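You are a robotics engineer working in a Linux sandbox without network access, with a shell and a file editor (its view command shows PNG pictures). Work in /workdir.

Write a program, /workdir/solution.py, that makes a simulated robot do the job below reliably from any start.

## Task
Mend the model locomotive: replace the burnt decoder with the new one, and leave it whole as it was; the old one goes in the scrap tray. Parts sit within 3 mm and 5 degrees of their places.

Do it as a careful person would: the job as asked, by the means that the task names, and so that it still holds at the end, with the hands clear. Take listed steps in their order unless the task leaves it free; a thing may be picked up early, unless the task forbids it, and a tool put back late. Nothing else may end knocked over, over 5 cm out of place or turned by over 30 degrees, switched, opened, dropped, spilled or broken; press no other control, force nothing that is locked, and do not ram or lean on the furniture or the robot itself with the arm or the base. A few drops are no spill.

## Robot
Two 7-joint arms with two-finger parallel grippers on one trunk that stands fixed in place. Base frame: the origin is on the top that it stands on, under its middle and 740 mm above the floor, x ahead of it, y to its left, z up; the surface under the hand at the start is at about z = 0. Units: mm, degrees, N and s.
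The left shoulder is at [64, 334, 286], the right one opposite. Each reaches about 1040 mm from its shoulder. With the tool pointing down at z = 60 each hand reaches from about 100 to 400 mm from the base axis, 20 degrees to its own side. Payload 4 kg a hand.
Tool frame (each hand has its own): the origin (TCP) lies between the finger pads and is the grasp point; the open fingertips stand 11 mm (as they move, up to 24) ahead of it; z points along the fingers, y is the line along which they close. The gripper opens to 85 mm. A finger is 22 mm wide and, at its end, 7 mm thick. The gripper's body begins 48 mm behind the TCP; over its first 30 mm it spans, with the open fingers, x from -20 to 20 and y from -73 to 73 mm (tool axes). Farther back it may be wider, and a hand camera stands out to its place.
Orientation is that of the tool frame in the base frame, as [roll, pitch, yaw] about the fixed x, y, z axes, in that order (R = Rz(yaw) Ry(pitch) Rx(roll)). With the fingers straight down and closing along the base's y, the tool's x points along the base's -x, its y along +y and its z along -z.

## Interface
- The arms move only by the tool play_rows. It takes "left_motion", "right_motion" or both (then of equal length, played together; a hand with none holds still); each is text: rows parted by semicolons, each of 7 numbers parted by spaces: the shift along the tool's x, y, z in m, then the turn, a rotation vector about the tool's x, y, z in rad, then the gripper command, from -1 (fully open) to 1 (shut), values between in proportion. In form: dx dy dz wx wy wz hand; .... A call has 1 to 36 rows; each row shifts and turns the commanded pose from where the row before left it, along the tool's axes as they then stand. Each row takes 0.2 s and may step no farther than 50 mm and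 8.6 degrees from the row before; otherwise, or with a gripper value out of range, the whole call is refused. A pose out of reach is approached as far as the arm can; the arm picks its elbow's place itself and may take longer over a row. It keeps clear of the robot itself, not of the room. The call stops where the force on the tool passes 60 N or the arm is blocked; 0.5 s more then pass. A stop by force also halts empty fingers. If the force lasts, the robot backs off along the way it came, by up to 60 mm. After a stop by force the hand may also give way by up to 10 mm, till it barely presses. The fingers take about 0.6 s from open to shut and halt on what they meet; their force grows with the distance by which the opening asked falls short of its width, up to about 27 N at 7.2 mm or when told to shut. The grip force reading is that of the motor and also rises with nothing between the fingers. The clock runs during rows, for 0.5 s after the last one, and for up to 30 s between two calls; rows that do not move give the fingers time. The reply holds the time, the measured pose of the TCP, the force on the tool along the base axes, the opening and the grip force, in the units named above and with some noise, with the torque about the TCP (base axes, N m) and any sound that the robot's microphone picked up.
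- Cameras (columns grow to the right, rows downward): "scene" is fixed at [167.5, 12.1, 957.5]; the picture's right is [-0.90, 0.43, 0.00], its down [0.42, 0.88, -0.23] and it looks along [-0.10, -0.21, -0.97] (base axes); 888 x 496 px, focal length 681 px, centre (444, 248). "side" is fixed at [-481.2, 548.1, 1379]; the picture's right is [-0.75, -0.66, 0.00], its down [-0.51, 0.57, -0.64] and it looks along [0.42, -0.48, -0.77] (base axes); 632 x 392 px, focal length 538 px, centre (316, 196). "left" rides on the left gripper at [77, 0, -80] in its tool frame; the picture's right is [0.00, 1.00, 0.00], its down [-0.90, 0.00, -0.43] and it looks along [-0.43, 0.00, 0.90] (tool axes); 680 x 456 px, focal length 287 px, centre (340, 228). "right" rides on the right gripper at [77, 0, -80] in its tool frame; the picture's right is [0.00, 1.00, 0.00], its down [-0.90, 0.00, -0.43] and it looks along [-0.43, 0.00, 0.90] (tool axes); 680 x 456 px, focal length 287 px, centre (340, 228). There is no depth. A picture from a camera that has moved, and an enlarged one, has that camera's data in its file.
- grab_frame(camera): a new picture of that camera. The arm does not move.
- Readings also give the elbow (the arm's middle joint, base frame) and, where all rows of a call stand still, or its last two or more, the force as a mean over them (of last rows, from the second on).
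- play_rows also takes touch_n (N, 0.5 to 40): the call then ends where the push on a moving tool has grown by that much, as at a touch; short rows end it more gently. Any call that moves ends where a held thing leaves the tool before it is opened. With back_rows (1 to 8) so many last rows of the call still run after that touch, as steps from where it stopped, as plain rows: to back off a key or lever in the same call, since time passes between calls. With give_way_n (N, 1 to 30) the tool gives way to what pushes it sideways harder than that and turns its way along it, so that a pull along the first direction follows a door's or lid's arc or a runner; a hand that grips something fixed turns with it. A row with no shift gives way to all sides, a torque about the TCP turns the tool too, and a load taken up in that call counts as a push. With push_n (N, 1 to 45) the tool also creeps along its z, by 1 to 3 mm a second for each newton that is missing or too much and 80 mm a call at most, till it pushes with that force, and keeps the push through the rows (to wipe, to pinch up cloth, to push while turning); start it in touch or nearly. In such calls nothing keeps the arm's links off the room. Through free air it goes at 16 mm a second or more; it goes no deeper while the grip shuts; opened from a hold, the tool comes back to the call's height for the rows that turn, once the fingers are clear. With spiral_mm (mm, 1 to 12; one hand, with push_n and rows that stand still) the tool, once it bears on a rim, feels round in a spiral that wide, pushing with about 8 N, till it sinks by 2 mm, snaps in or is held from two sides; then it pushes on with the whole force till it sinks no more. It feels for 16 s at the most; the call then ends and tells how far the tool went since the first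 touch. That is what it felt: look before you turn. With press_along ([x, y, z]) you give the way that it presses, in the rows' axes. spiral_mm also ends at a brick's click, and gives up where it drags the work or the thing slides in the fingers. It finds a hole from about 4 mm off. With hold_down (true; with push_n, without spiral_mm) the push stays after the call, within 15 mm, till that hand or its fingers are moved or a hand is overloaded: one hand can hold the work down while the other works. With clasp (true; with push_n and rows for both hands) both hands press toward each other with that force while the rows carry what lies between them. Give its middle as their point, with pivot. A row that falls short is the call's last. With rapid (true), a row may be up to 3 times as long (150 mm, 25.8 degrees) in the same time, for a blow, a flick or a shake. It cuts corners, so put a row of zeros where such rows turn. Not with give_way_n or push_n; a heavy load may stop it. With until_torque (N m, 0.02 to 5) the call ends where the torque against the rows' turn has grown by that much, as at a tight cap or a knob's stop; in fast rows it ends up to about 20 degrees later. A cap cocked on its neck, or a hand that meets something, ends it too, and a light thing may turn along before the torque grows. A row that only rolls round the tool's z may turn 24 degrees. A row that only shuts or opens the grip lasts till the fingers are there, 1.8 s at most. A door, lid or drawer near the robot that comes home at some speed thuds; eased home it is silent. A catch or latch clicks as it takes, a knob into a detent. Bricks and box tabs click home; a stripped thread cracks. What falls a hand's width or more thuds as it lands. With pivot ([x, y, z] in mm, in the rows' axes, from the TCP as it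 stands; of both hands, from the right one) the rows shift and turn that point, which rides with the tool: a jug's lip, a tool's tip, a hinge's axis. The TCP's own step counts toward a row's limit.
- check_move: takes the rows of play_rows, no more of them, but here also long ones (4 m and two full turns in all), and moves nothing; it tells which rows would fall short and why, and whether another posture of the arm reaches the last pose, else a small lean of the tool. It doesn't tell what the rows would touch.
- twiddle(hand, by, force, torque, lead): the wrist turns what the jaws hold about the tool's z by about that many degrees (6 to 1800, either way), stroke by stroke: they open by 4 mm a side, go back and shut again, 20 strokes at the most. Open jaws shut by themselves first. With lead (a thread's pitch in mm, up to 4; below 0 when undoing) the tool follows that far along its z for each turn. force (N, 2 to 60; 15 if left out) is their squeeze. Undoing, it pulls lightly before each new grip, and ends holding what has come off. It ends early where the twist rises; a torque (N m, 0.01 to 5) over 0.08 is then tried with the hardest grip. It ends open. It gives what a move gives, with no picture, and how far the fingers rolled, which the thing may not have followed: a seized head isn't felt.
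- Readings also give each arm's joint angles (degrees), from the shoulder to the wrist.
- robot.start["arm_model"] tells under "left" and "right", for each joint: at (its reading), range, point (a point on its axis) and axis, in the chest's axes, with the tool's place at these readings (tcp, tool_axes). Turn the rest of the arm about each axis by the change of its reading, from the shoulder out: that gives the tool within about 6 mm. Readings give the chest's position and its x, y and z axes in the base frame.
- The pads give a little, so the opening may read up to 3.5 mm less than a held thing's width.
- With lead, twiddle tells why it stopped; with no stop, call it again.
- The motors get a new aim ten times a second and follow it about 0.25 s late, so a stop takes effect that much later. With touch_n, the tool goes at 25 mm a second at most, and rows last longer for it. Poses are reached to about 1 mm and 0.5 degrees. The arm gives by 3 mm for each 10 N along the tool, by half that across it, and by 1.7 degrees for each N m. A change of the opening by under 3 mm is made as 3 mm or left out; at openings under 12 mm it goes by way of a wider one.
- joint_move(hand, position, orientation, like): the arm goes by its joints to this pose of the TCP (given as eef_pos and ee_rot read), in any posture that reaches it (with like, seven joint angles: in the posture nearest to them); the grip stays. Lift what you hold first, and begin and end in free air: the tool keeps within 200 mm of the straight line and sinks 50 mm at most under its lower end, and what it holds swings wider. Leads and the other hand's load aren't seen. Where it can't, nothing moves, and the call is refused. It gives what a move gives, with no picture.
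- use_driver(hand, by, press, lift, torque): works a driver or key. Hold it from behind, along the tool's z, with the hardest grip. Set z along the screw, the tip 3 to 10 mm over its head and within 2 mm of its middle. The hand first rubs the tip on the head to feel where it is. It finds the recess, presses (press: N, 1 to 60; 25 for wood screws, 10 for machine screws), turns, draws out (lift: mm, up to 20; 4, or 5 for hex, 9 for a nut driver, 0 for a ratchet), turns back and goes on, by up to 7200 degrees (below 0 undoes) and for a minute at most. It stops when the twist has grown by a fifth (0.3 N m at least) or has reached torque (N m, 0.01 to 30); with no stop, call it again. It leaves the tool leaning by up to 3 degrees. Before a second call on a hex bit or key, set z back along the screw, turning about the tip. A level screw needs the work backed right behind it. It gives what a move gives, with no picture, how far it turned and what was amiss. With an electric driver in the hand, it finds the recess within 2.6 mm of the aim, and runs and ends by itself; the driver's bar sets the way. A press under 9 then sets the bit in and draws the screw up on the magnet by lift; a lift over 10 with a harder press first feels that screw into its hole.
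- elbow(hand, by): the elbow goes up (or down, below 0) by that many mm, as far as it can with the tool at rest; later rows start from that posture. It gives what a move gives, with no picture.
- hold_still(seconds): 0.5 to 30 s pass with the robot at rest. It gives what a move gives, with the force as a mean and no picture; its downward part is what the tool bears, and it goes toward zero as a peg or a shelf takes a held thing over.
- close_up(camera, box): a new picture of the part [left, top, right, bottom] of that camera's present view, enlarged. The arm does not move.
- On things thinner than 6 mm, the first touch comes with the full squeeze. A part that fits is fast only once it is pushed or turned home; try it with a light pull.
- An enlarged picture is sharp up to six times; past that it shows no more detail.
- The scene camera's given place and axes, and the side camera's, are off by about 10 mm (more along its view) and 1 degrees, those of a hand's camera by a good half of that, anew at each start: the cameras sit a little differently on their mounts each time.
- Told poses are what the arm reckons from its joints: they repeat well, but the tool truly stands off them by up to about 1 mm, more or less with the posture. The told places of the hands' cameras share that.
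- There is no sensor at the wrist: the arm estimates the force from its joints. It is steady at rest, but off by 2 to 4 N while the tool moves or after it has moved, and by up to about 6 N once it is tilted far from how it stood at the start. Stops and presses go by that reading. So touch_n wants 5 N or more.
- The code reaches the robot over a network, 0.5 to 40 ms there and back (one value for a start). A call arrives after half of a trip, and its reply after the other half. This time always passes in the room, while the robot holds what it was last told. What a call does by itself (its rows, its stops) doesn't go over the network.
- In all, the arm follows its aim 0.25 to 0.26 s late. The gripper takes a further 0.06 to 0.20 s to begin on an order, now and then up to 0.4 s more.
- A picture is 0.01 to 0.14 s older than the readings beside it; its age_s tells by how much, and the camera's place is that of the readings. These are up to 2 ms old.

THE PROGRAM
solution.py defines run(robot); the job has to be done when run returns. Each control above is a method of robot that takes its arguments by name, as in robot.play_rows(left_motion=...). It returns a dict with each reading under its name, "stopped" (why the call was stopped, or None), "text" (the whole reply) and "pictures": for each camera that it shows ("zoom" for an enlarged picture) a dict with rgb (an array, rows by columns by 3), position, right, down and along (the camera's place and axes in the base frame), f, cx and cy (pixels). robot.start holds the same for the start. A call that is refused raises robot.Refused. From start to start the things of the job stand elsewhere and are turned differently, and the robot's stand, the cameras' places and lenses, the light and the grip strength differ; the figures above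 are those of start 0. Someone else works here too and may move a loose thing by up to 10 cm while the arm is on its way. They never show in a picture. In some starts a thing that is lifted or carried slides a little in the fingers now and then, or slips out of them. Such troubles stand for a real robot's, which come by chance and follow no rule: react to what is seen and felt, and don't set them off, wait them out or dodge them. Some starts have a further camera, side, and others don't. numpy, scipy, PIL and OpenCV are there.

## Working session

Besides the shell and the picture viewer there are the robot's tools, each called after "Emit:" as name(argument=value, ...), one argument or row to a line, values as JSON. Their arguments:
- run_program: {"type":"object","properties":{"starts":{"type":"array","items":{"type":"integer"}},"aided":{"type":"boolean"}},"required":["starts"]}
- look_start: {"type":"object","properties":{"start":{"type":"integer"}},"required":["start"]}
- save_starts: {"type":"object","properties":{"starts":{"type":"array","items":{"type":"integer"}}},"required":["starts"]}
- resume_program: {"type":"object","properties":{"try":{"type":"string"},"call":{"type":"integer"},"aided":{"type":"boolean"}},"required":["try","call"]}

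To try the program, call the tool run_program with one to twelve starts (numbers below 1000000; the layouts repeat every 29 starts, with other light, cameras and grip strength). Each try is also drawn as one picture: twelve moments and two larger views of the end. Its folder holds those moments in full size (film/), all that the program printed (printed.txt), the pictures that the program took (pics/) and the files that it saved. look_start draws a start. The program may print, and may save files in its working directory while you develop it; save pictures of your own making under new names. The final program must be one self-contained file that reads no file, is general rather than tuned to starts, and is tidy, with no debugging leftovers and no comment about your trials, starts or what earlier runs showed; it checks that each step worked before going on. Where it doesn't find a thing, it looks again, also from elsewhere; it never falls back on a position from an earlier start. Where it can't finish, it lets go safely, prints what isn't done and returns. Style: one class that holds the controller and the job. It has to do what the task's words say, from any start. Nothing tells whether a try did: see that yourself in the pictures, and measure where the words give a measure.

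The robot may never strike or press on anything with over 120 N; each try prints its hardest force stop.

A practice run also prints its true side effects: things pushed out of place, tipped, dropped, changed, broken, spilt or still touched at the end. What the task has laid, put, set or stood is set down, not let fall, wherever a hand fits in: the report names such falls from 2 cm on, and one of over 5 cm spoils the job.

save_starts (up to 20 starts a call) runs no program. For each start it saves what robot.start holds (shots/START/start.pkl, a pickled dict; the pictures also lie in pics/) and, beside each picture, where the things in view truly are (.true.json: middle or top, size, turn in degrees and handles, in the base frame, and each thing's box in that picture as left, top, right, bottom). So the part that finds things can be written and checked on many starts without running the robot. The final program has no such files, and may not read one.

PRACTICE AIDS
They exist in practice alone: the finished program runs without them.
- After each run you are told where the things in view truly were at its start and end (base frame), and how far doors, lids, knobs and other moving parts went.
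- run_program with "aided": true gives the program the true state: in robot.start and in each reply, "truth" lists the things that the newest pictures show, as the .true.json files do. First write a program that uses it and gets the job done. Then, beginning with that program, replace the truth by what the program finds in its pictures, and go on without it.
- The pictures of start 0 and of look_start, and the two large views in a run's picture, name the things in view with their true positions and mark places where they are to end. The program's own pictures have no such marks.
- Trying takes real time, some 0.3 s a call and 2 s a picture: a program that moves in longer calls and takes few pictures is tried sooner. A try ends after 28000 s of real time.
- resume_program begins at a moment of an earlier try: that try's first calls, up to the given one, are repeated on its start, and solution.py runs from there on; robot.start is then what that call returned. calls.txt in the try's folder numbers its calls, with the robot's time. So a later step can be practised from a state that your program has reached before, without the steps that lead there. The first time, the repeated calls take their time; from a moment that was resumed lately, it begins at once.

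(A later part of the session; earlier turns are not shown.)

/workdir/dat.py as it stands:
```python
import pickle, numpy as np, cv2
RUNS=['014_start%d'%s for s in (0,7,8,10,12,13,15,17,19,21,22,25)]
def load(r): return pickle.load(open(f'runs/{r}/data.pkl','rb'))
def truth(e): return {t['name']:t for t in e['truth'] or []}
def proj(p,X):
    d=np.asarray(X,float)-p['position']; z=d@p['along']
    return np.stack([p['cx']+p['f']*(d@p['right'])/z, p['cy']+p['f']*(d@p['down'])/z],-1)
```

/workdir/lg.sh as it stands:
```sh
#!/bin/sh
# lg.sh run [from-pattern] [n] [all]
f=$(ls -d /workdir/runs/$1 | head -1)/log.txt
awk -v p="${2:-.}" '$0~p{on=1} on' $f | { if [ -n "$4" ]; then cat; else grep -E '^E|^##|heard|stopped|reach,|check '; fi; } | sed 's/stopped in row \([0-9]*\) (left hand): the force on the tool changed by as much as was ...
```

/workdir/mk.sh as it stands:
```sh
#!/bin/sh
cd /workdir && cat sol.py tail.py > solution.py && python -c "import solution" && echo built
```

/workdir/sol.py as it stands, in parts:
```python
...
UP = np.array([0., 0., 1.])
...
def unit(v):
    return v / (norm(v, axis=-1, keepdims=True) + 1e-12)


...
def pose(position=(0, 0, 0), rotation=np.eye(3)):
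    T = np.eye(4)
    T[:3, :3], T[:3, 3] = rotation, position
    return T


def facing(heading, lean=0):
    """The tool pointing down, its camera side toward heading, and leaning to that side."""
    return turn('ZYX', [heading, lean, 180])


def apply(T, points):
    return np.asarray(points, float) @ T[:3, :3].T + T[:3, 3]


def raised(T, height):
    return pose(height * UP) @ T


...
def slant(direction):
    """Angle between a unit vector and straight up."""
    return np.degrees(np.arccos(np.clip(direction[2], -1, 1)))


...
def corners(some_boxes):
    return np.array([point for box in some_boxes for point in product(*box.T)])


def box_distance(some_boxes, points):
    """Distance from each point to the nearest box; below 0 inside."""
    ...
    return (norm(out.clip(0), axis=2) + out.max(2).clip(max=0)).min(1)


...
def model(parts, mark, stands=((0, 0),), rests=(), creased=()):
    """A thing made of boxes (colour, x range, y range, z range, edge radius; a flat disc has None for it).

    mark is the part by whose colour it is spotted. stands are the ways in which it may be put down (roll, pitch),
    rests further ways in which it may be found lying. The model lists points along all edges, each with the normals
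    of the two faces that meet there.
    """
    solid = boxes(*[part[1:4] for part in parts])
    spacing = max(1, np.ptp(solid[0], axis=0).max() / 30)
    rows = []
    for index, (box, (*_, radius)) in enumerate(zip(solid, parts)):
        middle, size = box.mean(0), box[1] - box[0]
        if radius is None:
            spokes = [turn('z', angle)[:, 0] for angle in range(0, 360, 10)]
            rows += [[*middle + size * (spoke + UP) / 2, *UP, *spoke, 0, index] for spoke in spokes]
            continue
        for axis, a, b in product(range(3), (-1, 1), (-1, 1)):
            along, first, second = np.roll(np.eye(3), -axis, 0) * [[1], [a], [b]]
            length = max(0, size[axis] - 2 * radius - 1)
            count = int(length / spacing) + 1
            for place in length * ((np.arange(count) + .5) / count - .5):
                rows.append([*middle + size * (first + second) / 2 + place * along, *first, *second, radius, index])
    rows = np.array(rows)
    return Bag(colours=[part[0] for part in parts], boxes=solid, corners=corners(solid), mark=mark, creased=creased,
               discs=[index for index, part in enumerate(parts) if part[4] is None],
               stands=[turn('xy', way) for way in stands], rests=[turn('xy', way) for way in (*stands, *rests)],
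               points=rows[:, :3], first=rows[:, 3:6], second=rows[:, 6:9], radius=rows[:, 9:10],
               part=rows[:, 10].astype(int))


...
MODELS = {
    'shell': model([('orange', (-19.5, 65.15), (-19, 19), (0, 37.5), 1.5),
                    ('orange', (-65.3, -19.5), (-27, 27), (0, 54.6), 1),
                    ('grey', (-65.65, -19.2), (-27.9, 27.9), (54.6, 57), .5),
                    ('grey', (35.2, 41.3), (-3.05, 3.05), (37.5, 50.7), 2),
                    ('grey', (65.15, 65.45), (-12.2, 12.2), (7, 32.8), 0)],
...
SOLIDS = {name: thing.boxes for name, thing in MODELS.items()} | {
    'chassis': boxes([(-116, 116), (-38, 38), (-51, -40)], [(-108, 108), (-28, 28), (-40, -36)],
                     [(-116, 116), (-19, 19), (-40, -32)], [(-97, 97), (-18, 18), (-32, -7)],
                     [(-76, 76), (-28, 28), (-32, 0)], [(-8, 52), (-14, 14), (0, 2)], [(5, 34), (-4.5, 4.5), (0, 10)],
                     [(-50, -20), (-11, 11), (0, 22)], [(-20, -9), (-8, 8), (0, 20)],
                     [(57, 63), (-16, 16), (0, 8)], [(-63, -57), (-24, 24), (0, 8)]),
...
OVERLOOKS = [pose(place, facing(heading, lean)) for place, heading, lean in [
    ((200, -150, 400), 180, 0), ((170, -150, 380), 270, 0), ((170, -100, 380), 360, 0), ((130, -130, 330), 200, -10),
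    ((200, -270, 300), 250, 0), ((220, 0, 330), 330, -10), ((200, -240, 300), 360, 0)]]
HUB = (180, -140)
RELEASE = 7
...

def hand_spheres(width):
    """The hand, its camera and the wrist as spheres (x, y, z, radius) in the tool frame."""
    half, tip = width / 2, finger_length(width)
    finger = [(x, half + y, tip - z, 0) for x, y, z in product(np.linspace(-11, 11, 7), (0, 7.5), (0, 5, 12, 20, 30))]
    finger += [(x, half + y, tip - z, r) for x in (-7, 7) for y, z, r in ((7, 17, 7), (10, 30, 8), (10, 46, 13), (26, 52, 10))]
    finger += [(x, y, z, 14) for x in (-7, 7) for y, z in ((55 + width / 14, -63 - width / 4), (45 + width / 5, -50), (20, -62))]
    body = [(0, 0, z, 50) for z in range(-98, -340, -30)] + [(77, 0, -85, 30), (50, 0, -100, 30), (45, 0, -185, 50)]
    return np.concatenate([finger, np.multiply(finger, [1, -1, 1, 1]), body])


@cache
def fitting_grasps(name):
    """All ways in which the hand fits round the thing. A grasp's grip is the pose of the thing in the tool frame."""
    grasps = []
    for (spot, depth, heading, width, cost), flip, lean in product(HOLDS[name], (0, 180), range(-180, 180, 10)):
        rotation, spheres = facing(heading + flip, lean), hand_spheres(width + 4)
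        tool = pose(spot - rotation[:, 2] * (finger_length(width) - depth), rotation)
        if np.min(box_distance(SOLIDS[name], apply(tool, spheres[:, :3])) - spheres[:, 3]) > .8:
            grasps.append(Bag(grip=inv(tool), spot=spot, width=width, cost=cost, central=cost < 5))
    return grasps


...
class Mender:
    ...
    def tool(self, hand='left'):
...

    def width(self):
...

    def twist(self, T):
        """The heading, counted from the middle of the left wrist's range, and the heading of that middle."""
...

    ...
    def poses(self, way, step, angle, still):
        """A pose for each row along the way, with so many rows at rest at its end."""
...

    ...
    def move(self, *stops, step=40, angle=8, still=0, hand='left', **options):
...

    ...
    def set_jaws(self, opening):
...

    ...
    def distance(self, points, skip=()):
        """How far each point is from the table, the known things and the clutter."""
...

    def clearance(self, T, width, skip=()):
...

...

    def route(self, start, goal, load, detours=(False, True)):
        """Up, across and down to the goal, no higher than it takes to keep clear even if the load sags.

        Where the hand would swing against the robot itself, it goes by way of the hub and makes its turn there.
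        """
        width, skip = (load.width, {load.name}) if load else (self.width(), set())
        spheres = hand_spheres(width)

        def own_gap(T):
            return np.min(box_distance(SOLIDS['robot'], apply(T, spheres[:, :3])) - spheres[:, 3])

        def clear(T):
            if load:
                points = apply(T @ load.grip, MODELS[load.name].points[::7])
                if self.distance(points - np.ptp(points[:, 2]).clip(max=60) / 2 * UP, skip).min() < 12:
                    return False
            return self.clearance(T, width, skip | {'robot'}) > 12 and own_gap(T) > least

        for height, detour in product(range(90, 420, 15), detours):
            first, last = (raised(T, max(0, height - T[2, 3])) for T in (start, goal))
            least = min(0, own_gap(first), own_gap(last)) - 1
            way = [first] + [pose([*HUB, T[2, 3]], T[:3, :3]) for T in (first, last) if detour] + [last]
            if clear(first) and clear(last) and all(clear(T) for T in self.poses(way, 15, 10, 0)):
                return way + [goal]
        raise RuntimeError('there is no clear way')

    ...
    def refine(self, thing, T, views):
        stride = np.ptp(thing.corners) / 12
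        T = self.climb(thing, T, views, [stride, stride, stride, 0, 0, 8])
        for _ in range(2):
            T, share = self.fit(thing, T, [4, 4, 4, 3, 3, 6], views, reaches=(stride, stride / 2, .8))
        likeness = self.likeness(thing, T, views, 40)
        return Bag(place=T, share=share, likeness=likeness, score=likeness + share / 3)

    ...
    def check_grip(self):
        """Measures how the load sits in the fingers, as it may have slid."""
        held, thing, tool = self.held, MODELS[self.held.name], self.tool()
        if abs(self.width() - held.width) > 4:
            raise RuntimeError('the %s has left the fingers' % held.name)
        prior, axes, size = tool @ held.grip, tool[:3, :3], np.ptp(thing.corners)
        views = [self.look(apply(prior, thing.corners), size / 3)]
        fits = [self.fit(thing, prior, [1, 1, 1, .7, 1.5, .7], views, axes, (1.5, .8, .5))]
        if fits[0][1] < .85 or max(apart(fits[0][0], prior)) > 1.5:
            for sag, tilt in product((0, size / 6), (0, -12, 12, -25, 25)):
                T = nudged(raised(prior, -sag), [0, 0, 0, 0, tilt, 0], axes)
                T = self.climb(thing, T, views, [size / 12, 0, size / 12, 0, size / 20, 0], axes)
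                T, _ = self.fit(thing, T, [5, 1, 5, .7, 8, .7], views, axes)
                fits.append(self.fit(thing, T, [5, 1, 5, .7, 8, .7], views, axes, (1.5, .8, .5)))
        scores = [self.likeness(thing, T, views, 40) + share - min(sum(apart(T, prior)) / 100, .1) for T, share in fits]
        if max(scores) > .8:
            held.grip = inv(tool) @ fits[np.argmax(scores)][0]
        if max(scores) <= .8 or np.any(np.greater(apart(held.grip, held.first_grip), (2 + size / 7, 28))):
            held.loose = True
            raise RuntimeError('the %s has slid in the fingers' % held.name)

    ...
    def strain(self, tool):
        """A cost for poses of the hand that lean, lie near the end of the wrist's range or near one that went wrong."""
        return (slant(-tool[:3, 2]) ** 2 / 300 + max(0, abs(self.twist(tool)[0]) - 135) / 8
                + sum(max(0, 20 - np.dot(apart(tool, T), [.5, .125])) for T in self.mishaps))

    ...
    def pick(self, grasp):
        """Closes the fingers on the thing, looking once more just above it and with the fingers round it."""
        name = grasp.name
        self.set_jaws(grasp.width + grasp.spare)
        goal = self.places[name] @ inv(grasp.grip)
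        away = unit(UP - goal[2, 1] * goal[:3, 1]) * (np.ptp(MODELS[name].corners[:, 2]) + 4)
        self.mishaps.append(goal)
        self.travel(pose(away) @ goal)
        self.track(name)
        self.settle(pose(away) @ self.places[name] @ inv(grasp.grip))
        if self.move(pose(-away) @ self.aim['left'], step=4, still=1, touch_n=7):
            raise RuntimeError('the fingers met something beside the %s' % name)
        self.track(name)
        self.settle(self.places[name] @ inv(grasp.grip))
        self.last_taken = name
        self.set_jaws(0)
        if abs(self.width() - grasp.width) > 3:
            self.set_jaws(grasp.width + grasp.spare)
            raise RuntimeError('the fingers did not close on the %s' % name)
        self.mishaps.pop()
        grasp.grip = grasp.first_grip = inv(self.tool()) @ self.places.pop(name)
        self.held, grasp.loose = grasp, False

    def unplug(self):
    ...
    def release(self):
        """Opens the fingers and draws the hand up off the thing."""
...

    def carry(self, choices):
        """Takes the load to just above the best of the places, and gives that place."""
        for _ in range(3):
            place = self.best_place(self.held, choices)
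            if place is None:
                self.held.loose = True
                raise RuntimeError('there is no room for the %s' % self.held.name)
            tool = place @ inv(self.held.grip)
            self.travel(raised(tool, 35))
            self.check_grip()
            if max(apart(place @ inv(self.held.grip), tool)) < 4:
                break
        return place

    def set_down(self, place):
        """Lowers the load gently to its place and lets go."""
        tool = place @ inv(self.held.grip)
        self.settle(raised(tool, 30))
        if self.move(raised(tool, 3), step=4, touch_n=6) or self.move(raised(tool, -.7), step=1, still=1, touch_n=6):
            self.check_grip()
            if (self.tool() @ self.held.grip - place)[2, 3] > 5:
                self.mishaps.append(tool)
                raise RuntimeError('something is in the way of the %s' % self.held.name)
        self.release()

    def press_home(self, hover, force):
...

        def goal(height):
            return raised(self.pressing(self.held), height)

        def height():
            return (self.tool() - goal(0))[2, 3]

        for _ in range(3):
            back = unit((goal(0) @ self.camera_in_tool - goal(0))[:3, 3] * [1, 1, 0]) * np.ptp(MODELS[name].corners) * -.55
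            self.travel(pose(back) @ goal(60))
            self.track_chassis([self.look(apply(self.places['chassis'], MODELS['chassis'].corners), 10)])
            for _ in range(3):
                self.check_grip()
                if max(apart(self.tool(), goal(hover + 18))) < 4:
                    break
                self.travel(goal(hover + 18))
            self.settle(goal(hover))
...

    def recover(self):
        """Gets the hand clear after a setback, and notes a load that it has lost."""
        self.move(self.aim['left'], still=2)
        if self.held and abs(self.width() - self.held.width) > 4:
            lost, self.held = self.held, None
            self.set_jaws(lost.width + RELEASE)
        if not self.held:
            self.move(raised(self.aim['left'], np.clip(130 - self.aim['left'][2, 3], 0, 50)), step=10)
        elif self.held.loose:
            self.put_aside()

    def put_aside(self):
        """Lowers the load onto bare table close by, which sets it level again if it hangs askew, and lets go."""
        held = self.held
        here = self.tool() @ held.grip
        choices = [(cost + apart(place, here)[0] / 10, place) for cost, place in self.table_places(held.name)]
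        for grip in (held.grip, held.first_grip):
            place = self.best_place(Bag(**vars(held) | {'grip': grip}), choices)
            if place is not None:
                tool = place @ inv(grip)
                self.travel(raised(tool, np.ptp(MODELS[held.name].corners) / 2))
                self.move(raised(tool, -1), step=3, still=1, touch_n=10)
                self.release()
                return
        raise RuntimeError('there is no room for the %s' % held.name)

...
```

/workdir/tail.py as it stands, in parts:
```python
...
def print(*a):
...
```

```bash
cd /workdir && grep -B9 -A4 'Setback' runs/028_start14/log.txt | cut -c1-190; echo; ./lg.sh '028*11' 'Done: putting the burnt' 45; grep -B3 'Setback: the arm' runs/028_start11/log.txt | cut -c1-330
```

```text
 45   t70 p9 [179.4 -222.7 85.3] [-179.9 0.4 -90.0] F[0.2 0.7 -2.2] w38.0  heard: pop
 46   t72 p8 [179.1 -223.3 140.3] [-179.9 0.4 -90.0] F[-0.5 0.5 -2.9] w38.0  
E11 grip shell [178.6 -219.5 113.1 0.3 0.5 -90.0] v[10] in hand [-3.6 0.5 27.2 0.2 -0.1 0.0] truth [179.0, -219.0, 141.0] y-90.0 t0
 50   t80 p23 [147.3 29.0 60.4] [179.9 -0.2 0.1] F[0.2 0.8 -0.9] w38.0  
E12 grip shell [144.3 29.2 30.8 0.1 -2.9 0.3] v[11] in hand [-3.1 -0.2 29.6 0.2 2.7 -0.2] truth [142.0, 29.0, 56.0] y0.0 t5
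 52   t84 p3 [148.8 27.9 57.8] [179.7 2.6 -0.2] F[-1.1 0.5 -0.9] w38.0  
 53   t84 p2 [148.8 27.9 58.8] [179.7 2.6 -0.2] F[-0.8 0.4 -2.0] w38.0  
 54   t87 p7 [148.6 27.5 34.6] [179.7 2.7 -0.2] F[0.4 0.9 -0.6] w38.0 T6 stopped in row 7 (left hand): the force on the tool changed by as much as was asked; the commanded pose now lies on t
E13 grip shell [143.8 27.9 5.0 -0.2 -0.1 -0.1] v[12] in hand [-3.4 -0.5 29.8 0.1 2.8 -0.1] truth [143.0, 28.0, 31.0] y0.0 t2
## Setback: something is in the way of the shell
 56   t88 p2 [148.7 27.5 34.6] [179.7 2.7 -0.2] F[0.2 1.1 -0.8] w38.0  
 59   t93 p9 [197.0 27.9 64.4] [-180.0 2.7 -0.2] F[-0.4 -0.1 -1.1] w38.0  
E14 grip shell [192.4 28.2 35.2 0.3 -0.0 -0.1] v[13] in hand [-3.3 -0.3 29.4 0.3 2.7 -0.1] truth [192.0, 28.0, 61.0] y0.0 t2
 61   t94 p3 [196.9 28.1 59.0] [-180.0 2.7 -0.2] F[0.1 1.6 0.0] w38.0  

## Done: putting the burnt in the scrap tray
E21 search new [230.6 -80.7 11.0 -0.6 -0.9 -15] v[21, 22] like 0.88 cpu 4 tr[229, -81, 10] y-14.0 t0
## pick new w30 tool [230 -80 33 -179 -1 -105]
E22 track new [230.8 -80.6 9.7 -0.7 -1.2 -15.5] v[23] share 0.96 tr[229, -81, 10] y-14.0 t0
E23 track new [230.7 -80.1 9.8 -1.5 -1.1 -15.3] v[24] share 0.94 tr[229, -81, 10] y-14.0 t0
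E24 grip new [231.8 -80.1 39.4 -3.0 -1.6 -17.3] v[25] in hand [-0.1 -1.5 23.0 -1.6 0.4 -88.3] tr[230, -82, 41] y-16.0 t2
E25 board chassis [182.0 -219.4 51.1 0.4 -0.1 -89.8] v[26] share 0.99 tr[181, -220, 46] y-90.0 t0
E26 grip new [197.2 -236.7 124.4 -1.5 -1.0 -89.9] v[27] in hand [-0.1 0.2 24.8 -2.9 1.3 -88.8] tr[194, -237, 126] y-89.0 t1
127   check row 1 (row 1: the arm would meet the other arm; short by 4.0 mm and 0.0 degrees
128   check row 3, 4, 5 (row 3: the arm would meet the other arm; short by 4.0 mm and 0.0 degrees
129   t179 p5 [181.1 -239.0 123.6] [179.2 3.1 -178.7] F[-1.2 0.9 -0.3] w30.0  left hand out of reach, approached as far as the arm can: row 2 (row 2: the arm would meet the ot
## Setback: the arm fell short of its aim
131   check row 1 (row 1: the arm would meet the other arm; short by 4.0 mm and 0.0 degrees ALT
132   check row 1, 4 (row 1: the arm would meet the other arm; short by 11.0 mm and 0.0 degrees ALT
   ... 26 checks
## Setback: there is no room for the new
158   check row 1 (row 1: the arm would meet the other arm; short by 11.0 mm and 0.0 degrees ALT
159   check row 1 (row 1: the arm would meet the other arm; short by 11.0 mm and 0.0 degrees ALT
   ... 20 checks
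E27 search new [263.8 -204.1 11.2 1.0 0.1 -88.8] v[28, 29] like 0.90 cpu 4 tr[262, -205, 10] y-89.0 t0
## pick new w18 tool [263 -204 34 -179 0 -89]
E28 track new [263.4 -203.7 10.4 0.7 -0.2 -88.8] v[30] share 0.95 tr[262, -205, 10] y-89.0 t0
E29 track new [263.6 -203.8 10.3 0.3 -0.4 -88.7] v[31] share 0.95 tr[262, -205, 10] y-89.0 t0
E30 grip new [264.6 -203.5 39.4 0.5 -0.6 -88.8] v[32] in hand [-0.4 -1.0 23.1 -0.1 0.3 0] tr[263, -204, 40] y-89.0 t1
E31 board chassis [181.9 -219.2 50.9 0.1 0.1 -90.1] v[33] share 0.98 tr[181, -220, 46] y-90.0 t0
E32 grip new [182.7 -224.5 124.2 0.6 0.3 -89.6] v[34] in hand [0.1 -1.2 23.9 -0.0 0.2 -0] tr[182, -225, 124] y-90.0 t1
E33 grip new [182.8 -240.1 92.3 0.1 0.1 -90.2] v[35] in hand [-0.2 -1.0 24.1 0.0 0.3 -0] tr[182, -241, 92] y-90.0 t1
218   t234 p11 [180.5 -240.8 94.5] [180.0 0.5 -90.1] F[-0.1 -0.9 -0.3] w18.1 T6 TOUCH row 10
219   t242 p3 [180.6 -240.8 88.3] [-179.9 0.0 -89.8] F[0.3 -0.3 1.1] w18.1  the left tool went since the first touch: [-0.1, -0.1, -6.2] | heard: snap | stopped in row 3 (left
E34 search new [181.6 -240.8 64.7 -0.6 -0.2 -89.7] v[36, 37] like 0.88 cpu 5 tr[181, -241, 64] y-90.0 t0
E35 board chassis [181.9 -220.4 51.3 -0.2 0.0 -90.1] v[36, 37] share 0.92 tr[181, -221, 46] y-90.0 t0
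## Done: plugging the new in
E36 search shell [145.0 28.8 0.3 0.6 -0.0 -0.4] v[38, 39] like 0.91 cpu 5 tr[143, 28, 29] y0.0 t0
## pick shell w38 tool [148 28 27 -179 -0 -0]
E37 track shell [144.8 28.3 0.3 0.2 -0.0 -0.3] v[40] share 0.91 tr[143, 28, 29] y0.0 t0
E38 track shell [144.7 28.3 0.1 0.2 -0.0 -0.4] v[41] share 0.94 tr[143, 28, 29] y0.0 t0
E39 grip shell [144.3 28.6 30.0 0.2 -0.1 -0.2] v[42] in hand [-3.1 -0.6 26.7 -0.1 0.1 -0.2] tr[143, 28, 59] y0.0 t0
E40 board chassis [181.8 -220.1 50.0 0.1 0.1 -90.1] v[43] share 1.00 tr[181, -221, 46] y-90.0 t0
E41 grip shell [183.1 -146.5 110.9 -0.1 0.3 -90.4] v[44] in hand [-4.7 -1.1 26.4 0.1 -0.2 -0.1] tr[182, -147, 139] y-90.0 t0
E42 grip shell [181.5 -219.8 79.4 -0.2 -0.1 -89.8] v[45] in hand [-4.9 -0.9 26.5 0.0 -0.0 -0.2] tr[181, -220, 108] y-90.0 t0
263   t301 p13 [180.6 -225.0 77.5] [180.0 -0.1 -90] F[-2.7 4.3 20] w37.9 T30 heard: snap
E43 search shell [182.0 -220.5 51.6 0.1 0.1 -89.9] v[46, 47] like 0.92 cpu 2 tr[181, -221, 79] y-90.0 t0
## Done: putting the shell back on
127   check left hand would fall short: row 1 (row 1: the arm would meet the other arm; short by 4.0 mm and 0.0 degrees; no clear posture reaches the last pose from here; it does wit
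128   check left hand would fall short: row 3, 4, 5 (row 3: the arm would meet the other arm; short by 4.0 mm and 0.0 degrees; no clear posture reaches the last pose from here; it do
129   t179 p5 [181.1 -239.0 123.6] [179.2 3.1 -178.7] F[-1.2 0.9 -0.3] w30.0  left hand out of reach, approached as far as the arm can: row 2 (row 2: the arm would meet the other arm; short by 3.0 mm and 0.0 degrees)
## Setback: the arm fell short of its aim
```

```bash
cd /workdir && ls runs/028_start11/film; sed -n 120,129p runs/028_start11/log.txt | cut -c1-10 >/dev/null; grep -n "E25" -B4 -A8 runs/028_start11/log.txt | cut -c1-400; python - <<'EOF'
import pickle,numpy as np
s=pickle.load(open('shots/0/start.pkl','rb')); m=s['arm_model']['right']
for k,v in m.items(): print(k,np.round(v,2).tolist())
EOF
cat runs/024*/printed.txt | head -20
```

```text
00_0s.png
01_22s.png
02_54s.png
03_71s.png
04_91s.png
05_110s.png
06_133s.png
07_160s.png
08_188s.png
09_224s.png
10_274s.png
11_311s.png
92-119   t167 p1 [230.3 -78.9 32.0] [-178.9 -1.4 -105.6] F[-0.2 -1.1 0.4] w30.0  
93-120   t169 p6 [230.1 -79.1 62.4] [-178.9 -1.4 -105.6] F[0.2 0.7 -0.5] w30.0  
94-E24 grip new decoder [231.8 -80.1 39.4 -3.0 -1.6 -17.3] v[25] in hand [-0.1 -1.5 23.0 -1.6 0.4 -88.3] truth [230.0, -82.0, 41.0] y-16.0 t2
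95-124   t175 p17 [196.5 -237.0 149.1] [179.8 1.4 -178.6] F[0.5 -0.7 -0.3] w30.0  
96:E25 board chassis [182.0 -219.4 51.1 0.4 -0.1 -89.8] v[26] share 0.99 truth [181.0, -220.0, 46.0] y-90.0 t0
97-E26 grip new decoder [197.2 -236.7 124.4 -1.5 -1.0 -89.9] v[27] in hand [-0.1 0.2 24.8 -2.9 1.3 -88.8] truth [194.0, -237.0, 126.0] y-89.0 t1
98-127   check left hand would fall short: row 1 (row 1: the arm would meet the other arm; short by 4.0 mm and 0.0 degrees; no clear posture reaches the last pose from here; it does wit
99-128   check left hand would fall short: row 3, 4, 5 (row 3: the arm would meet the other arm; short by 4.0 mm and 0.0 degrees; no clear posture reaches the last pose from here; it do
100-129   t179 p5 [181.1 -239.0 123.6] [179.2 3.1 -178.7] F[-1.2 0.9 -0.3] w30.0  left hand out of reach, approached as far as the arm can: row 2 (row 2: the arm would meet the other arm; short by 3.0 mm and 0.0 degrees)
101-## Setback: the arm fell short of its aim
102-130   t180 p2 [181.2 -239.1 124.1] [179.2 3.1 -178.7] F[-1.3 0.5 -0.1] w30.0  
103-131   check left hand would fall short: row 1 (row 1: the arm would meet the other arm; short by 4.0 mm and 0.0 degrees; another posture of the arm reaches the last pose)
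104-132   check left hand would fall short: row 1, 4 (row 1: the arm would meet the other arm; short by 11.0 mm and 0.0 degrees; another posture of the arm reaches the last pose)
at [-96.75, -28.19, -52.36, 112.82, -22.03, 85.68, -130.35]
range [[-175.0, 175.0], [-126.0, 126.0], [-175.0, 175.0], [2.0, 145.0], [-175.0, 175.0], [-117.0, 117.0], [-175.0, 175.0]]
point [[60.0, -330.0, -128.3], [54.7, -329.4, 0.0], [60.0, -229.9, 185.5], [76.1, -127.3, 368.5], [214.9, -281.8, 350.3], [283.3, -362.3, 342.2], [283.4, -362.1, 174.8]]
axis [[0.0, 0.0, 1.0], [0.99, -0.12, 0.0], [-0.06, -0.47, -0.88], [0.69, 0.62, -0.37], [-0.64, 0.76, 0.08], [0.76, 0.65, 0.0], [0.0, -0.0, 1.0]]
a [111.1, -234.9, 693.0] [-124.3, -13.9, -81.5, 75.2, -14.3, 106.5, -141.2] [0.7, -0.6, -1.4]
b [78.0, -285.9, 704.1] [-126.9, -5.4, -97.9, 75.2, -5.6, 104.3, -92.2] [0.5, 1.3, -0.2]
e [77.1, -286.1, 704.1] [-126.8, -5.4, -97.9, 75.2, -5.6, 104.3, -92.3] [0.5, 1.3, -0.2]
e [78.0, -286.1, 704.0] [-126.8, -5.4, -97.9, 75.2, -5.6, 104.3, -92.3] [0.5, 1.3, -0.1]
a [113.2, -231.0, 692.1] [69.3, 14.6, 112.6, 78.7, -14.1, 106.3, -140.3] [-1.2, 0.6, -0.2]
b [78.0, -283.1, 704.0] [85.9, 5.7, 115.2, 78.4, -5.5, 104.1, -91.9] [-2.1, 1.1, -0.1]
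e [78.0, -283.1, 704.0] [85.8, 5.8, 115.2, 78.5, -5.6, 104.1, -92.0] [-1.9, 1.1, -0.5]
e [78.0, -283.1, 704.0] [85.8, 5.8, 115.2, 78.5, -5.6, 104.1, -92.0] [-1.9, 1.1, -0.4]
a [55.8, -334.1, 707.2] [-26.3, -0.1, -8.8, 76.8, 0.1, 103.3, -162.6] [-1.8, -0.3, 0.8]
b [55.0, -334.1, 707.0] [-25.6, -0.3, -7.9, 76.8, -0.1, 103.2, -102.4] [-0.3, 2.8, 1.2]
e [55.0, -334.1, 707.0] [-25.6, -0.2, -8.0, 76.8, -0.1, 103.2, -102.5] [-0.5, 2.6, 0.7]
e [55.0, -334.1, 707.0] [-25.6, -0.2, -8.0, 76.8, -0.1, 103.2, -102.5] [-0.5, 2.6, 0.6]
a [47.0, -371.9, 704.0] [61.1, -6.7, 69.8, 78.5, 6.6, 103.5, -169.9] [1.2, -3.2, 0.1]
b [50.0, -444.9, 691.1] [80.0, -16.7, 72.7, 78.4, 16.3, 106.1, -123.1] [0.1, 0.5, 0.1]
e [52.1, -354.9, 706.0] [51.9, -4.2, 64.8, 78.4, 3.7, 103.5, -106.2] [-1.8, -0.4, 1.2]
e [52.1, -354.9, 706.0] [52.0, -4.2, 64.8, 78.4, 3.7, 103.5, -106.2] [-1.8, -0.5, 1.1]Traceback (most recent call last):
  File "<stdin>", line 3, in <module>
    return _wrapfunc(a, 'round', decimals=decimals, out=out)
    return _wrapit(obj, method, *args, **kwds)
    result = getattr(arr, method)(*args, **kwds)
numpy._core._exceptions._UFuncOutputCastingError: Cannot cast ufunc 'multiply' output from dtype('float64') to dtype('bool') with casting rule 'same_kind'
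```

View /workdir/runs/028_start11/film.png

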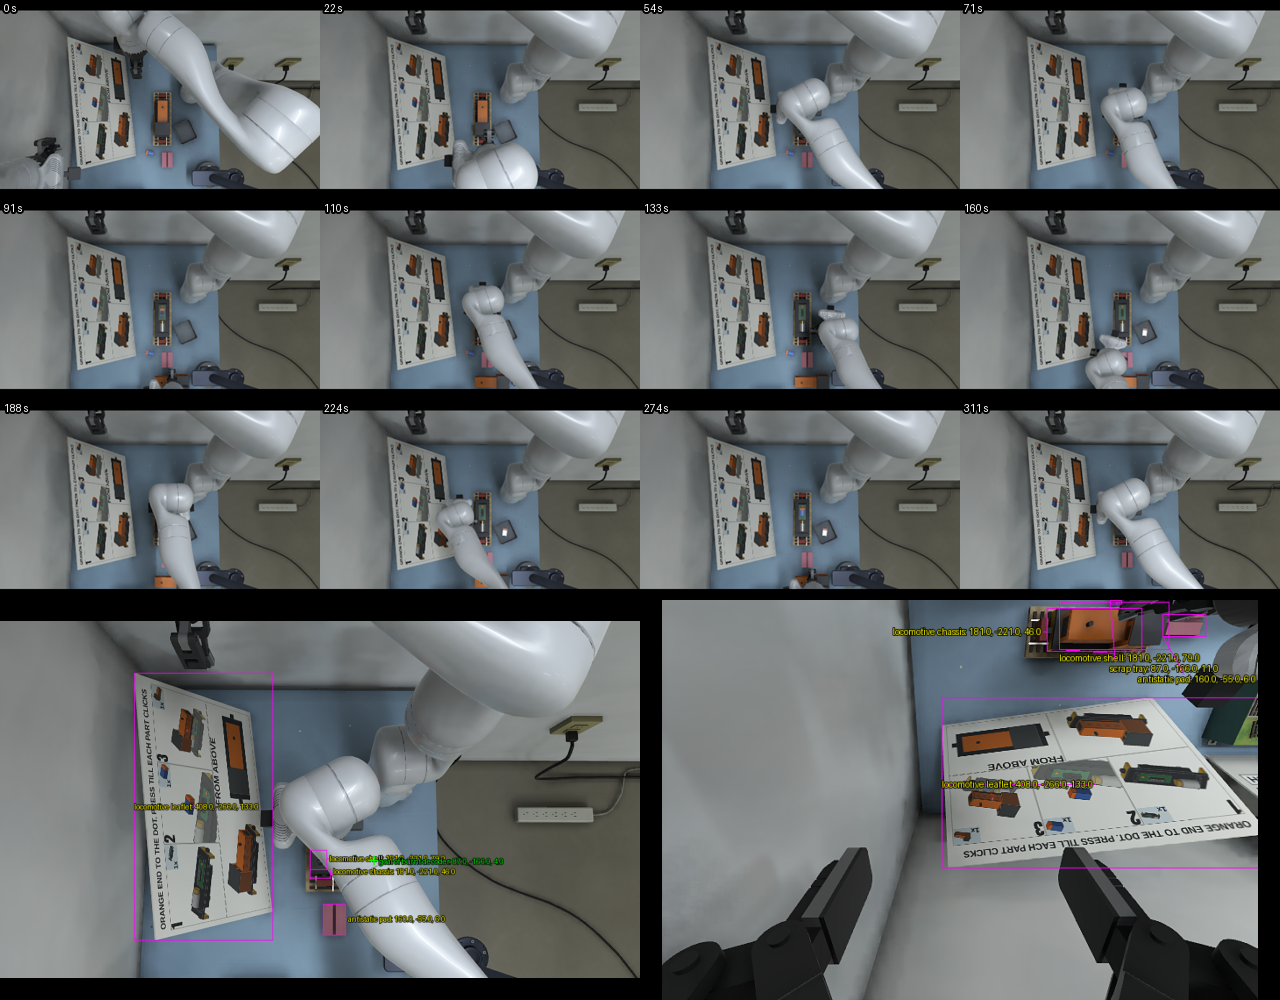

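```bash
cd /workdir && cat > ed6.py <<'EOF'
s=open('sol.py').read()
def rep(a,b,n=1):
    global s
    assert s.count(a)==n,(s.count(a),a)
    s=s.replace(a,b)
a=s.index("        width, skip = (load.width"); b=s.index("        for height, detour in product(range(90")
s=s[:a]+s[b:]
rep('''    def route(self, start, goal, load, detours=(False, True)):''','''    def is_clear(self, T, load, margin, sag=0):
        """Whether the hand and its load keep that far from all but the robot, even if the load sags by that share."""
        if not load:
            return self.clearance(T, self.width(), {'robot'}) > margin
        points = apply(T @ load.grip, MODELS[load.name].points[::7])
        points -= sag * min(np.ptp(points[:, 2]), 60) * UP
        return min(self.distance(points, {load.name}).min(), self.clearance(T, load.width, {load.name, 'robot'})) > margin

    def route(self, start, goal, load, detours=(False, True)):''')
rep('''            if clear(first) and clear(last) and all(clear(T) for T in self.poses(way, 15, 10, 0)):
''','''            if all(self.is_clear(T, load, 12, .5) and own_gap(T) > least for T in [last, first] + self.poses(way, 15, 10, 0)):
''')
rep('''@cache
def fitting_grasps''','''def own_gap(T):
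    """How far a hand at that pose is from the robot's trunk and the columns of its arms."""
    spheres = hand_spheres(40)[-24:]
    return np.min(box_distance(SOLIDS['robot'], apply(T, spheres[:, :3])) - spheres[:, 3])


@cache
def fitting_grasps''')
rep('''def hand_spheres(width):''','''@cache
def hand_spheres(width):''')
rep('''        """A cost for poses of the hand that lean, lie near the end of the wrist's range or near one that went wrong."""
        return (slant(-tool[:3, 2]) ** 2 / 300 + max(0, abs(self.twist(tool)[0]) - 135) / 8
''','''        """A cost for poses of the hand that lean or lie near the wrist's limit, the robot or a pose that went wrong."""
        return (slant(-tool[:3, 2]) ** 2 / 300 + max(0, abs(self.twist(tool)[0]) - 135) / 8 + max(0, 30 - own_gap(tool)) / 2
''')
rep('''            held.loose = True
''','')
rep('''                self.held.loose = True
''','')
rep('''        self.held, grasp.loose = grasp, False
''','''        self.held = grasp
''')
rep('''(self.tool() @ self.held.grip - place)[2, 3] > 5:''','''(self.tool() @ self.held.grip - place)[2, 3] > 3.5 + MODELS[self.held.name].size / 20:''')
rep("corners=corners(solid), mark","corners=corners(solid), size=np.ptp(corners(solid)), mark")
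s=s.replace("np.ptp(thing.corners)","thing.size").replace("np.ptp(MODELS[name].corners)","MODELS[name].size").replace("np.ptp(MODELS[held.name].corners)","MODELS[held.name].size")
a=s.index("    def recover(self):"); b=s.index("    def put_aside(self):")
s=s[:a]+'''    def recover(self):
        """Gets the hand clear and empty after a setback."""
        self.move(self.aim['left'], still=2)
        if self.held and abs(self.width() - self.held.width) > 4:
            lost, self.held = self.held, None
            self.set_jaws(lost.width + RELEASE)
        elif self.held and self.latched[self.held.name]:
            self.release()
        if not self.held and self.aim['left'][2, 3] < 100:
            self.move(raised(self.aim['left'], 45), step=10)
        aside = pose(20 * unit(np.r_[HUB - self.aim['left'][:2, 3], 0])) @ self.aim['left']
        if own_gap(self.aim['left']) < 30 and self.is_clear(aside, self.held, 3):
            self.move(aside, step=10)
        if self.held:
            self.put_aside()

'''+s[b:]
open('sol.py','w').write(s)
EOF
python ed6.py && ./mk.sh && python - <<'EOF'
from off import *
print(hand_spheres(40)[-25:])
for p,h,l in (((180,-240,89),270,0),((180,-240,89),180,0),((180,-240,89),180,3),((180,-240,89),0,0),((42,-239,33),141,10),((47,-212,57),15,10),((180,-223,78),270,0),((180,-223,78),270,15),((87,-230,37),125,0),((11,-156,30),-138,21)):
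    print(p,h,l,own_gap(pose(p,facing(h,l))).round(1))
for T in OVERLOOKS: print(own_gap(T).round())
EOF
```

```text
built
[[  -7.          -30.           -7.89045041    8.        ]
 [  -7.          -30.          -23.89045041   13.        ]
 [  -7.          -46.          -29.89045041   10.        ]
 [   7.          -27.            5.10954959    7.        ]
 [   7.          -30.           -7.89045041    8.        ]
 [   7.          -30.          -23.89045041   13.        ]
 [   7.          -46.          -29.89045041   10.        ]
 [  -7.          -57.85714286  -73.           14.        ]
 [  -7.          -53.          -50.           14.        ]
 [  -7.          -20.          -62.           14.        ]
 [   7.          -57.85714286  -73.           14.        ]
 [   7.          -53.          -50.           14.        ]
 [   7.          -20.          -62.           14.        ]
 [   0.            0.          -98.           50.        ]
 [   0.            0.         -128.           50.        ]
 [   0.            0.         -158.           50.        ]
 [   0.            0.         -188.           50.        ]
 [   0.            0.         -218.           50.        ]
 [   0.            0.         -248.           50.        ]
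 [   0.            0.         -278.           50.        ]
 [   0.            0.         -308.           50.        ]
 [   0.            0.         -338.           50.        ]
 [  77.            0.          -85.           30.        ]
 [  50.            0.         -100.           30.        ]
 [  45.            0.         -185.           50.        ]]
(180, -240, 89) 270 0 28.6
(180, -240, 89) 180 0 20.4
(180, -240, 89) 180 3 14.4
(180, -240, 89) 0 0 53.0
(42, -239, 33) 141 10 7.2
(47, -212, 57) 15 10 26.4
(180, -223, 78) 270 0 35.9
(180, -223, 78) 270 15 24.0
(87, -230, 37) 125 0 1.1
(11, -156, 30) -138 21 51.2
104.0
74.0
146.0
103.0
29.0
125.0
68.0
```

```bash
cd /workdir && sed -i 's/hand_spheres(40)\[-24:\]/hand_spheres(40)/' sol.py && ./mk.sh
```

```text
built
```

Emit:
run_program(
  starts=[0,2,4,6,8,12,17,18,21,22,23,25],
  aided=true,
)

```text
start 0: the program ran to its end; ended at 355 s after 222 calls; force stops 0; side effects: none; picture: runs/029_start0/film.png
truly, at the start (base frame, mm): new decoder middle [272.0, -247.0, 10.0], turned 47.0 degrees; locomotive shell middle [180.0, -220.0, 79.0], turned -90.0 degrees; scrap top [91.0, -194.0, 4.0], turned 78.0 degrees; locomotive leaflet middle [407.0, -227.0, 133.0], turned -88.0 degrees; locomotive chassis middle [180.0, -220.0, 46.0], turned -90.0 degrees; scrap tray middle [91.0, -194.0, 11.0], turned 78.0 degrees; antistatic pad middle [160.0, -55.0, 6.0], turned -90.0 degrees; wiring chart middle [469.0, 295.0, 145.0], turned -90.0 degrees; blue plug middle [179.0, 80.0, 7.0], turned -90.0 degrees
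truly, at the end (base frame, mm): new decoder middle [180.0, -239.0, 64.0], turned -90.0 degrees; locomotive shell middle [180.0, -218.0, 79.0], turned -90.0 degrees; burnt decoder middle [91.0, -196.0, 14.0], turned -42.0 degrees; scrap top [91.0, -194.0, 4.0], turned 78.0 degrees; locomotive chassis middle [180.0, -219.0, 46.0], turned -90.0 degrees; scrap tray middle [91.0, -194.0, 11.0], turned 78.0 degrees; locomotive leaflet middle [407.0, -227.0, 133.0], turned -88.0 degrees; antistatic pad middle [161.0, -56.0, 6.0], turned -90.0 degrees; blue plug middle [179.0, 80.0, 7.0], turned -90.0 degrees; blue lead middle [65.0, 109.0, 3.0]; blue plug middle [179.0, 138.0, 7.0], turned -90.0 degrees
Setback: the shell is not where it was
calls 222 checks 63 pics 47 sim 354 real 1446 cpu 138

start 2: the simulator could not run this start; take another

start 4: the program ran to its end; ended at 484 s after 306 calls; force stops 0; side effects: none; picture: runs/029_start4/film.png
truly, at the start (base frame, mm): new decoder middle [280.0, -278.0, 10.0], turned 179.0 degrees; locomotive shell middle [180.0, -220.0, 79.0], turned -90.0 degrees; scrap top [68.0, -123.0, 4.0], turned 95.0 degrees; locomotive leaflet middle [429.0, -170.0, 133.0], turned -90.0 degrees; locomotive chassis middle [180.0, -220.0, 46.0], turned -90.0 degrees
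truly, at the end (base frame, mm): new decoder middle [181.0, -239.0, 64.0], turned -90.0 degrees; locomotive shell middle [181.0, -218.0, 79.0], turned -90.0 degrees; burnt decoder middle [69.0, -123.0, 14.0], turned -85.0 degrees; scrap top [68.0, -123.0, 4.0], turned 95.0 degrees; locomotive chassis middle [181.0, -219.0, 46.0], turned -90.0 degrees; scrap tray middle [68.0, -123.0, 11.0], turned 95.0 degrees; antistatic pad middle [160.0, -55.0, 6.0], turned -90.0 degrees; locomotive leaflet middle [429.0, -170.0, 133.0], turned -90.0 degrees; blue plug middle [179.0, 80.0, 7.0], turned -90.0 degrees; blue lead middle [65.0, 109.0, 3.0]; blue plug middle [179.0, 138.0, 7.0], turned -90.0 degrees
Setback: stopped in row 4 (left hand): the held thing left the tool; the commanded pose is now the measured one
Setback: stopped in row 7 (left hand): the held thing left the tool; the commanded pose is now the measured one
calls 306 checks 84 pics 65 sim 483 real 1563 cpu 168

start 6: the program ran to its end; ended at 364 s after 250 calls; force stops 0; side effects: none; picture: runs/029_start6/film.png
truly, at the start (base frame, mm): new decoder middle [41.0, -241.0, 10.0], turned 47.0 degrees; locomotive shell middle [180.0, -220.0, 79.0], turned -90.0 degrees; scrap top [68.0, -113.0, 4.0], turned 84.0 degrees; locomotive leaflet middle [411.0, -259.0, 133.0], turned -86.0 degrees; wiring chart middle [469.0, 295.0, 145.0], turned -90.0 degrees; locomotive chassis middle [180.0, -220.0, 46.0], turned -90.0 degrees
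truly, at the end (base frame, mm): new decoder middle [180.0, -240.0, 64.0], turned -91.0 degrees; locomotive shell middle [180.0, -220.0, 79.0], turned -91.0 degrees; burnt decoder middle [68.0, -113.0, 14.0], turned -95.0 degrees; scrap top [68.0, -113.0, 4.0], turned 84.0 degrees; locomotive chassis middle [180.0, -220.0, 46.0], turned -91.0 degrees; scrap tray middle [68.0, -113.0, 11.0], turned 84.0 degrees; locomotive leaflet middle [411.0, -259.0, 133.0], turned -86.0 degrees; antistatic pad middle [160.0, -55.0, 6.0], turned -90.0 degrees; blue plug middle [179.0, 80.0, 7.0], turned -90.0 degrees; blue lead middle [65.0, 109.0, 3.0]; blue plug middle [179.0, 138.0, 7.0], turned -90.0 degrees
Setback: there is no room for the new decoder
calls 250 checks 85 pics 45 sim 364 real 1457 cpu 144

start 8: the program did not end by itself; ended at 195 s after 153 calls; force stops 0; side effects: none; picture: runs/029_start8/film.png
truly, at the start (base frame, mm): new decoder middle [245.0, -342.0, 10.0], turned -95.0 degrees; locomotive shell middle [180.0, -220.0, 79.0], turned -90.0 degrees; scrap top [72.0, -115.0, 4.0], turned 13.0 degrees; locomotive leaflet middle [418.0, -267.0, 133.0], turned -86.0 degrees; locomotive chassis middle [180.0, -220.0, 46.0], turned -90.0 degrees; wiring chart middle [469.0, 295.0, 145.0], turned -90.0 degrees; scrap tray middle [72.0, -115.0, 11.0], turned 13.0 degrees; antistatic pad middle [160.0, -55.0, 6.0], turned -90.0 degrees
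truly, at the end (base frame, mm): new decoder middle [180.0, -240.0, 64.0], turned -90.0 degrees; locomotive shell middle [144.0, 28.0, 29.0], turned 0.0 degrees; burnt decoder middle [73.0, -115.0, 14.0], turned -77.0 degrees; scrap top [72.0, -115.0, 4.0], turned 13.0 degrees; blue plug middle [179.0, 80.0, 7.0], turned -90.0 degrees; antistatic pad middle [160.0, -55.0, 6.0], turned -90.0 degrees; blue plug middle [179.0, 138.0, 7.0], turned -90.0 degrees; blue lead middle [65.0, 109.0, 3.0]; scrap tray middle [72.0, -115.0, 11.0], turned 13.0 degrees; yellow plug middle [176.0, 204.0, 7.0], turned -90.0 degrees; yellow lead middle [65.0, 233.0, 3.0]; locomotive chassis middle [180.0, -220.0, 46.0], turned -90.0 degrees; yellow plug middle [176.0, 262.0, 7.0], turned -90.0 degrees; red plug middle [176.0, 328.0, 7.0], turned -90.0 degrees; locomotive leaflet middle [418.0, -267.0, 133.0], turned -86.0 degrees; wiring chart middle [469.0, 295.0, 145.0], turned -90.0 degrees

start 12: the program ran to its end; ended at 505 s after 289 calls; force stops 0; side effects: none; picture: runs/029_start12/film.png
truly, at the start (base frame, mm): new decoder middle [202.0, -92.0, 10.0], turned -51.0 degrees; locomotive shell middle [180.0, -220.0, 79.0], turned -90.0 degrees; scrap top [70.0, -130.0, 4.0], turned -120.0 degrees; locomotive leaflet middle [359.0, -312.0, 133.0], turned -89.0 degrees; wiring chart middle [469.0, 295.0, 145.0], turned -90.0 degrees
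truly, at the end (base frame, mm): new decoder middle [180.0, -239.0, 64.0], turned -90.0 degrees; locomotive shell middle [180.0, -219.0, 79.0], turned -90.0 degrees; burnt decoder middle [69.0, -132.0, 14.0], turned -91.0 degrees; scrap top [70.0, -130.0, 4.0], turned -120.0 degrees; locomotive chassis middle [180.0, -219.0, 46.0], turned -90.0 degrees; locomotive leaflet middle [359.0, -312.0, 133.0], turned -89.0 degrees; scrap tray middle [70.0, -130.0, 11.0], turned -120.0 degrees; antistatic pad middle [160.0, -55.0, 6.0], turned -90.0 degrees; blue plug middle [179.0, 80.0, 7.0], turned -90.0 degrees; blue lead middle [65.0, 109.0, 3.0]; blue plug middle [179.0, 138.0, 7.0], turned -90.0 degrees
Setback: the new decoder has slid in the fingers
Setback: the arm fell short of its aim
calls 289 checks 76 pics 58 sim 505 real 1655 cpu 168

start 17: the simulator could not run this start; take another

start 18: the simulator could not run this start; take another

start 21: the program ran to its end; ended at 352 s after 215 calls; force stops 0; side effects: none; picture: runs/029_start21/film.png
truly, at the start (base frame, mm): new decoder middle [236.0, -132.0, 10.0], turned 66.0 degrees; locomotive shell middle [180.0, -220.0, 79.0], turned -90.0 degrees; scrap top [65.0, -125.0, 4.0], turned 98.0 degrees; locomotive leaflet middle [407.0, -174.0, 133.0], turned -86.0 degrees; locomotive chassis middle [180.0, -220.0, 46.0], turned -90.0 degrees; wiring chart middle [469.0, 295.0, 145.0], turned -90.0 degrees
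truly, at the end (base frame, mm): new decoder middle [179.0, -241.0, 64.0], turned -90.0 degrees; locomotive shell middle [180.0, -220.0, 79.0], turned -91.0 degrees; burnt decoder middle [66.0, -125.0, 14.0], turned -82.0 degrees; scrap top [65.0, -125.0, 4.0], turned 98.0 degrees; locomotive chassis middle [180.0, -221.0, 46.0], turned -90.0 degrees; scrap tray middle [65.0, -125.0, 11.0], turned 98.0 degrees; locomotive leaflet middle [407.0, -174.0, 133.0], turned -86.0 degrees; antistatic pad middle [160.0, -55.0, 6.0], turned -90.0 degrees; blue plug middle [179.0, 80.0, 7.0], turned -90.0 degrees; blue lead middle [65.0, 109.0, 3.0]; blue plug middle [179.0, 138.0, 7.0], turned -90.0 degrees
Setback: the shell is not where it was
calls 215 checks 63 pics 46 sim 351 real 1409 cpu 135

start 22: the program ran to its end; ended at 403 s after 224 calls; force stops 0; side effects: none; picture: runs/029_start22/film.png
truly, at the start (base frame, mm): new decoder middle [258.0, -261.0, 10.0], turned -153.0 degrees; locomotive shell middle [180.0, -220.0, 79.0], turned -90.0 degrees; scrap top [63.0, -139.0, 4.0], turned 158.0 degrees; locomotive leaflet middle [415.0, -234.0, 133.0], turned -95.0 degrees; locomotive chassis middle [180.0, -220.0, 46.0], turned -90.0 degrees; wiring chart middle [469.0, 295.0, 145.0], turned -90.0 degrees; antistatic pad middle [160.0, -55.0, 6.0], turned -90.0 degrees
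truly, at the end (base frame, mm): new decoder middle [180.0, -239.0, 64.0], turned -90.0 degrees; locomotive shell middle [180.0, -218.0, 79.0], turned -90.0 degrees; burnt decoder middle [63.0, -139.0, 14.0], turned 7.0 degrees; scrap top [63.0, -139.0, 4.0], turned 158.0 degrees; locomotive chassis middle [180.0, -219.0, 46.0], turned -90.0 degrees; scrap tray middle [63.0, -139.0, 11.0], turned 158.0 degrees; locomotive leaflet middle [415.0, -234.0, 133.0], turned -95.0 degrees; antistatic pad middle [160.0, -55.0, 6.0], turned -90.0 degrees; blue plug middle [179.0, 80.0, 7.0], turned -90.0 degrees; blue lead middle [65.0, 109.0, 3.0]; blue plug middle [179.0, 138.0, 7.0], turned -90.0 degrees
calls 224 checks 63 pics 49 sim 403 real 1443 cpu 136

start 23: the program ran to its end; ended at 292 s after 191 calls; force stops 0; side effects: none; picture: runs/029_start23/film.png
truly, at the start (base frame, mm): new decoder middle [226.0, -75.0, 10.0], turned -133.0 degrees; locomotive shell middle [180.0, -220.0, 79.0], turned -90.0 degrees; scrap top [74.0, -160.0, 4.0], turned -180.0 degrees; locomotive leaflet middle [386.0, -172.0, 133.0], turned -89.0 degrees; wiring chart middle [469.0, 295.0, 145.0], turned -90.0 degrees
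truly, at the end (base frame, mm): new decoder middle [180.0, -240.0, 64.0], turned -90.0 degrees; locomotive shell middle [180.0, -219.0, 79.0], turned -89.0 degrees; burnt decoder middle [76.0, -160.0, 14.0], turned -60.0 degrees; scrap top [74.0, -160.0, 4.0], turned -180.0 degrees; locomotive chassis middle [180.0, -220.0, 46.0], turned -90.0 degrees; scrap tray middle [74.0, -160.0, 11.0], turned -180.0 degrees; locomotive leaflet middle [386.0, -172.0, 133.0], turned -89.0 degrees; antistatic pad middle [160.0, -55.0, 6.0], turned -90.0 degrees; blue plug middle [179.0, 80.0, 7.0], turned -90.0 degrees; blue lead middle [65.0, 109.0, 3.0]; blue plug middle [179.0, 138.0, 7.0], turned -90.0 degrees
calls 191 checks 53 pics 42 sim 292 real 1346 cpu 125

start 25: the program ran to its end; ended at 325 s after 192 calls; force stops 0; side effects: none; picture: runs/029_start25/film.png
truly, at the start (base frame, mm): new decoder middle [250.0, -215.0, 10.0], turned -155.0 degrees; locomotive shell middle [180.0, -220.0, 79.0], turned -90.0 degrees; scrap top [93.0, -227.0, 4.0], turned -3.0 degrees; locomotive leaflet middle [398.0, -195.0, 133.0], turned -92.0 degrees; locomotive chassis middle [180.0, -220.0, 46.0], turned -90.0 degrees; antistatic pad middle [160.0, -55.0, 6.0], turned -90.0 degrees; wiring chart middle [469.0, 295.0, 145.0], turned -90.0 degrees
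truly, at the end (base frame, mm): locomotive shell middle [180.0, -220.0, 79.0], turned -91.0 degrees; burnt decoder middle [95.0, -218.0, 14.0], turned 27.0 degrees; scrap top [93.0, -226.0, 4.0], turned -3.0 degrees; locomotive chassis middle [180.0, -220.0, 46.0], turned -90.0 degrees; scrap tray middle [93.0, -226.0, 11.0], turned -3.0 degrees; locomotive leaflet middle [398.0, -195.0, 133.0], turned -92.0 degrees; antistatic pad middle [160.0, -55.0, 6.0], turned -90.0 degrees; blue plug middle [179.0, 80.0, 7.0], turned -90.0 degrees; blue lead middle [65.0, 109.0, 3.0]; blue plug middle [179.0, 138.0, 7.0], turned -90.0 degrees
calls 192 checks 54 pics 42 sim 325 real 1399 cpu 137
```

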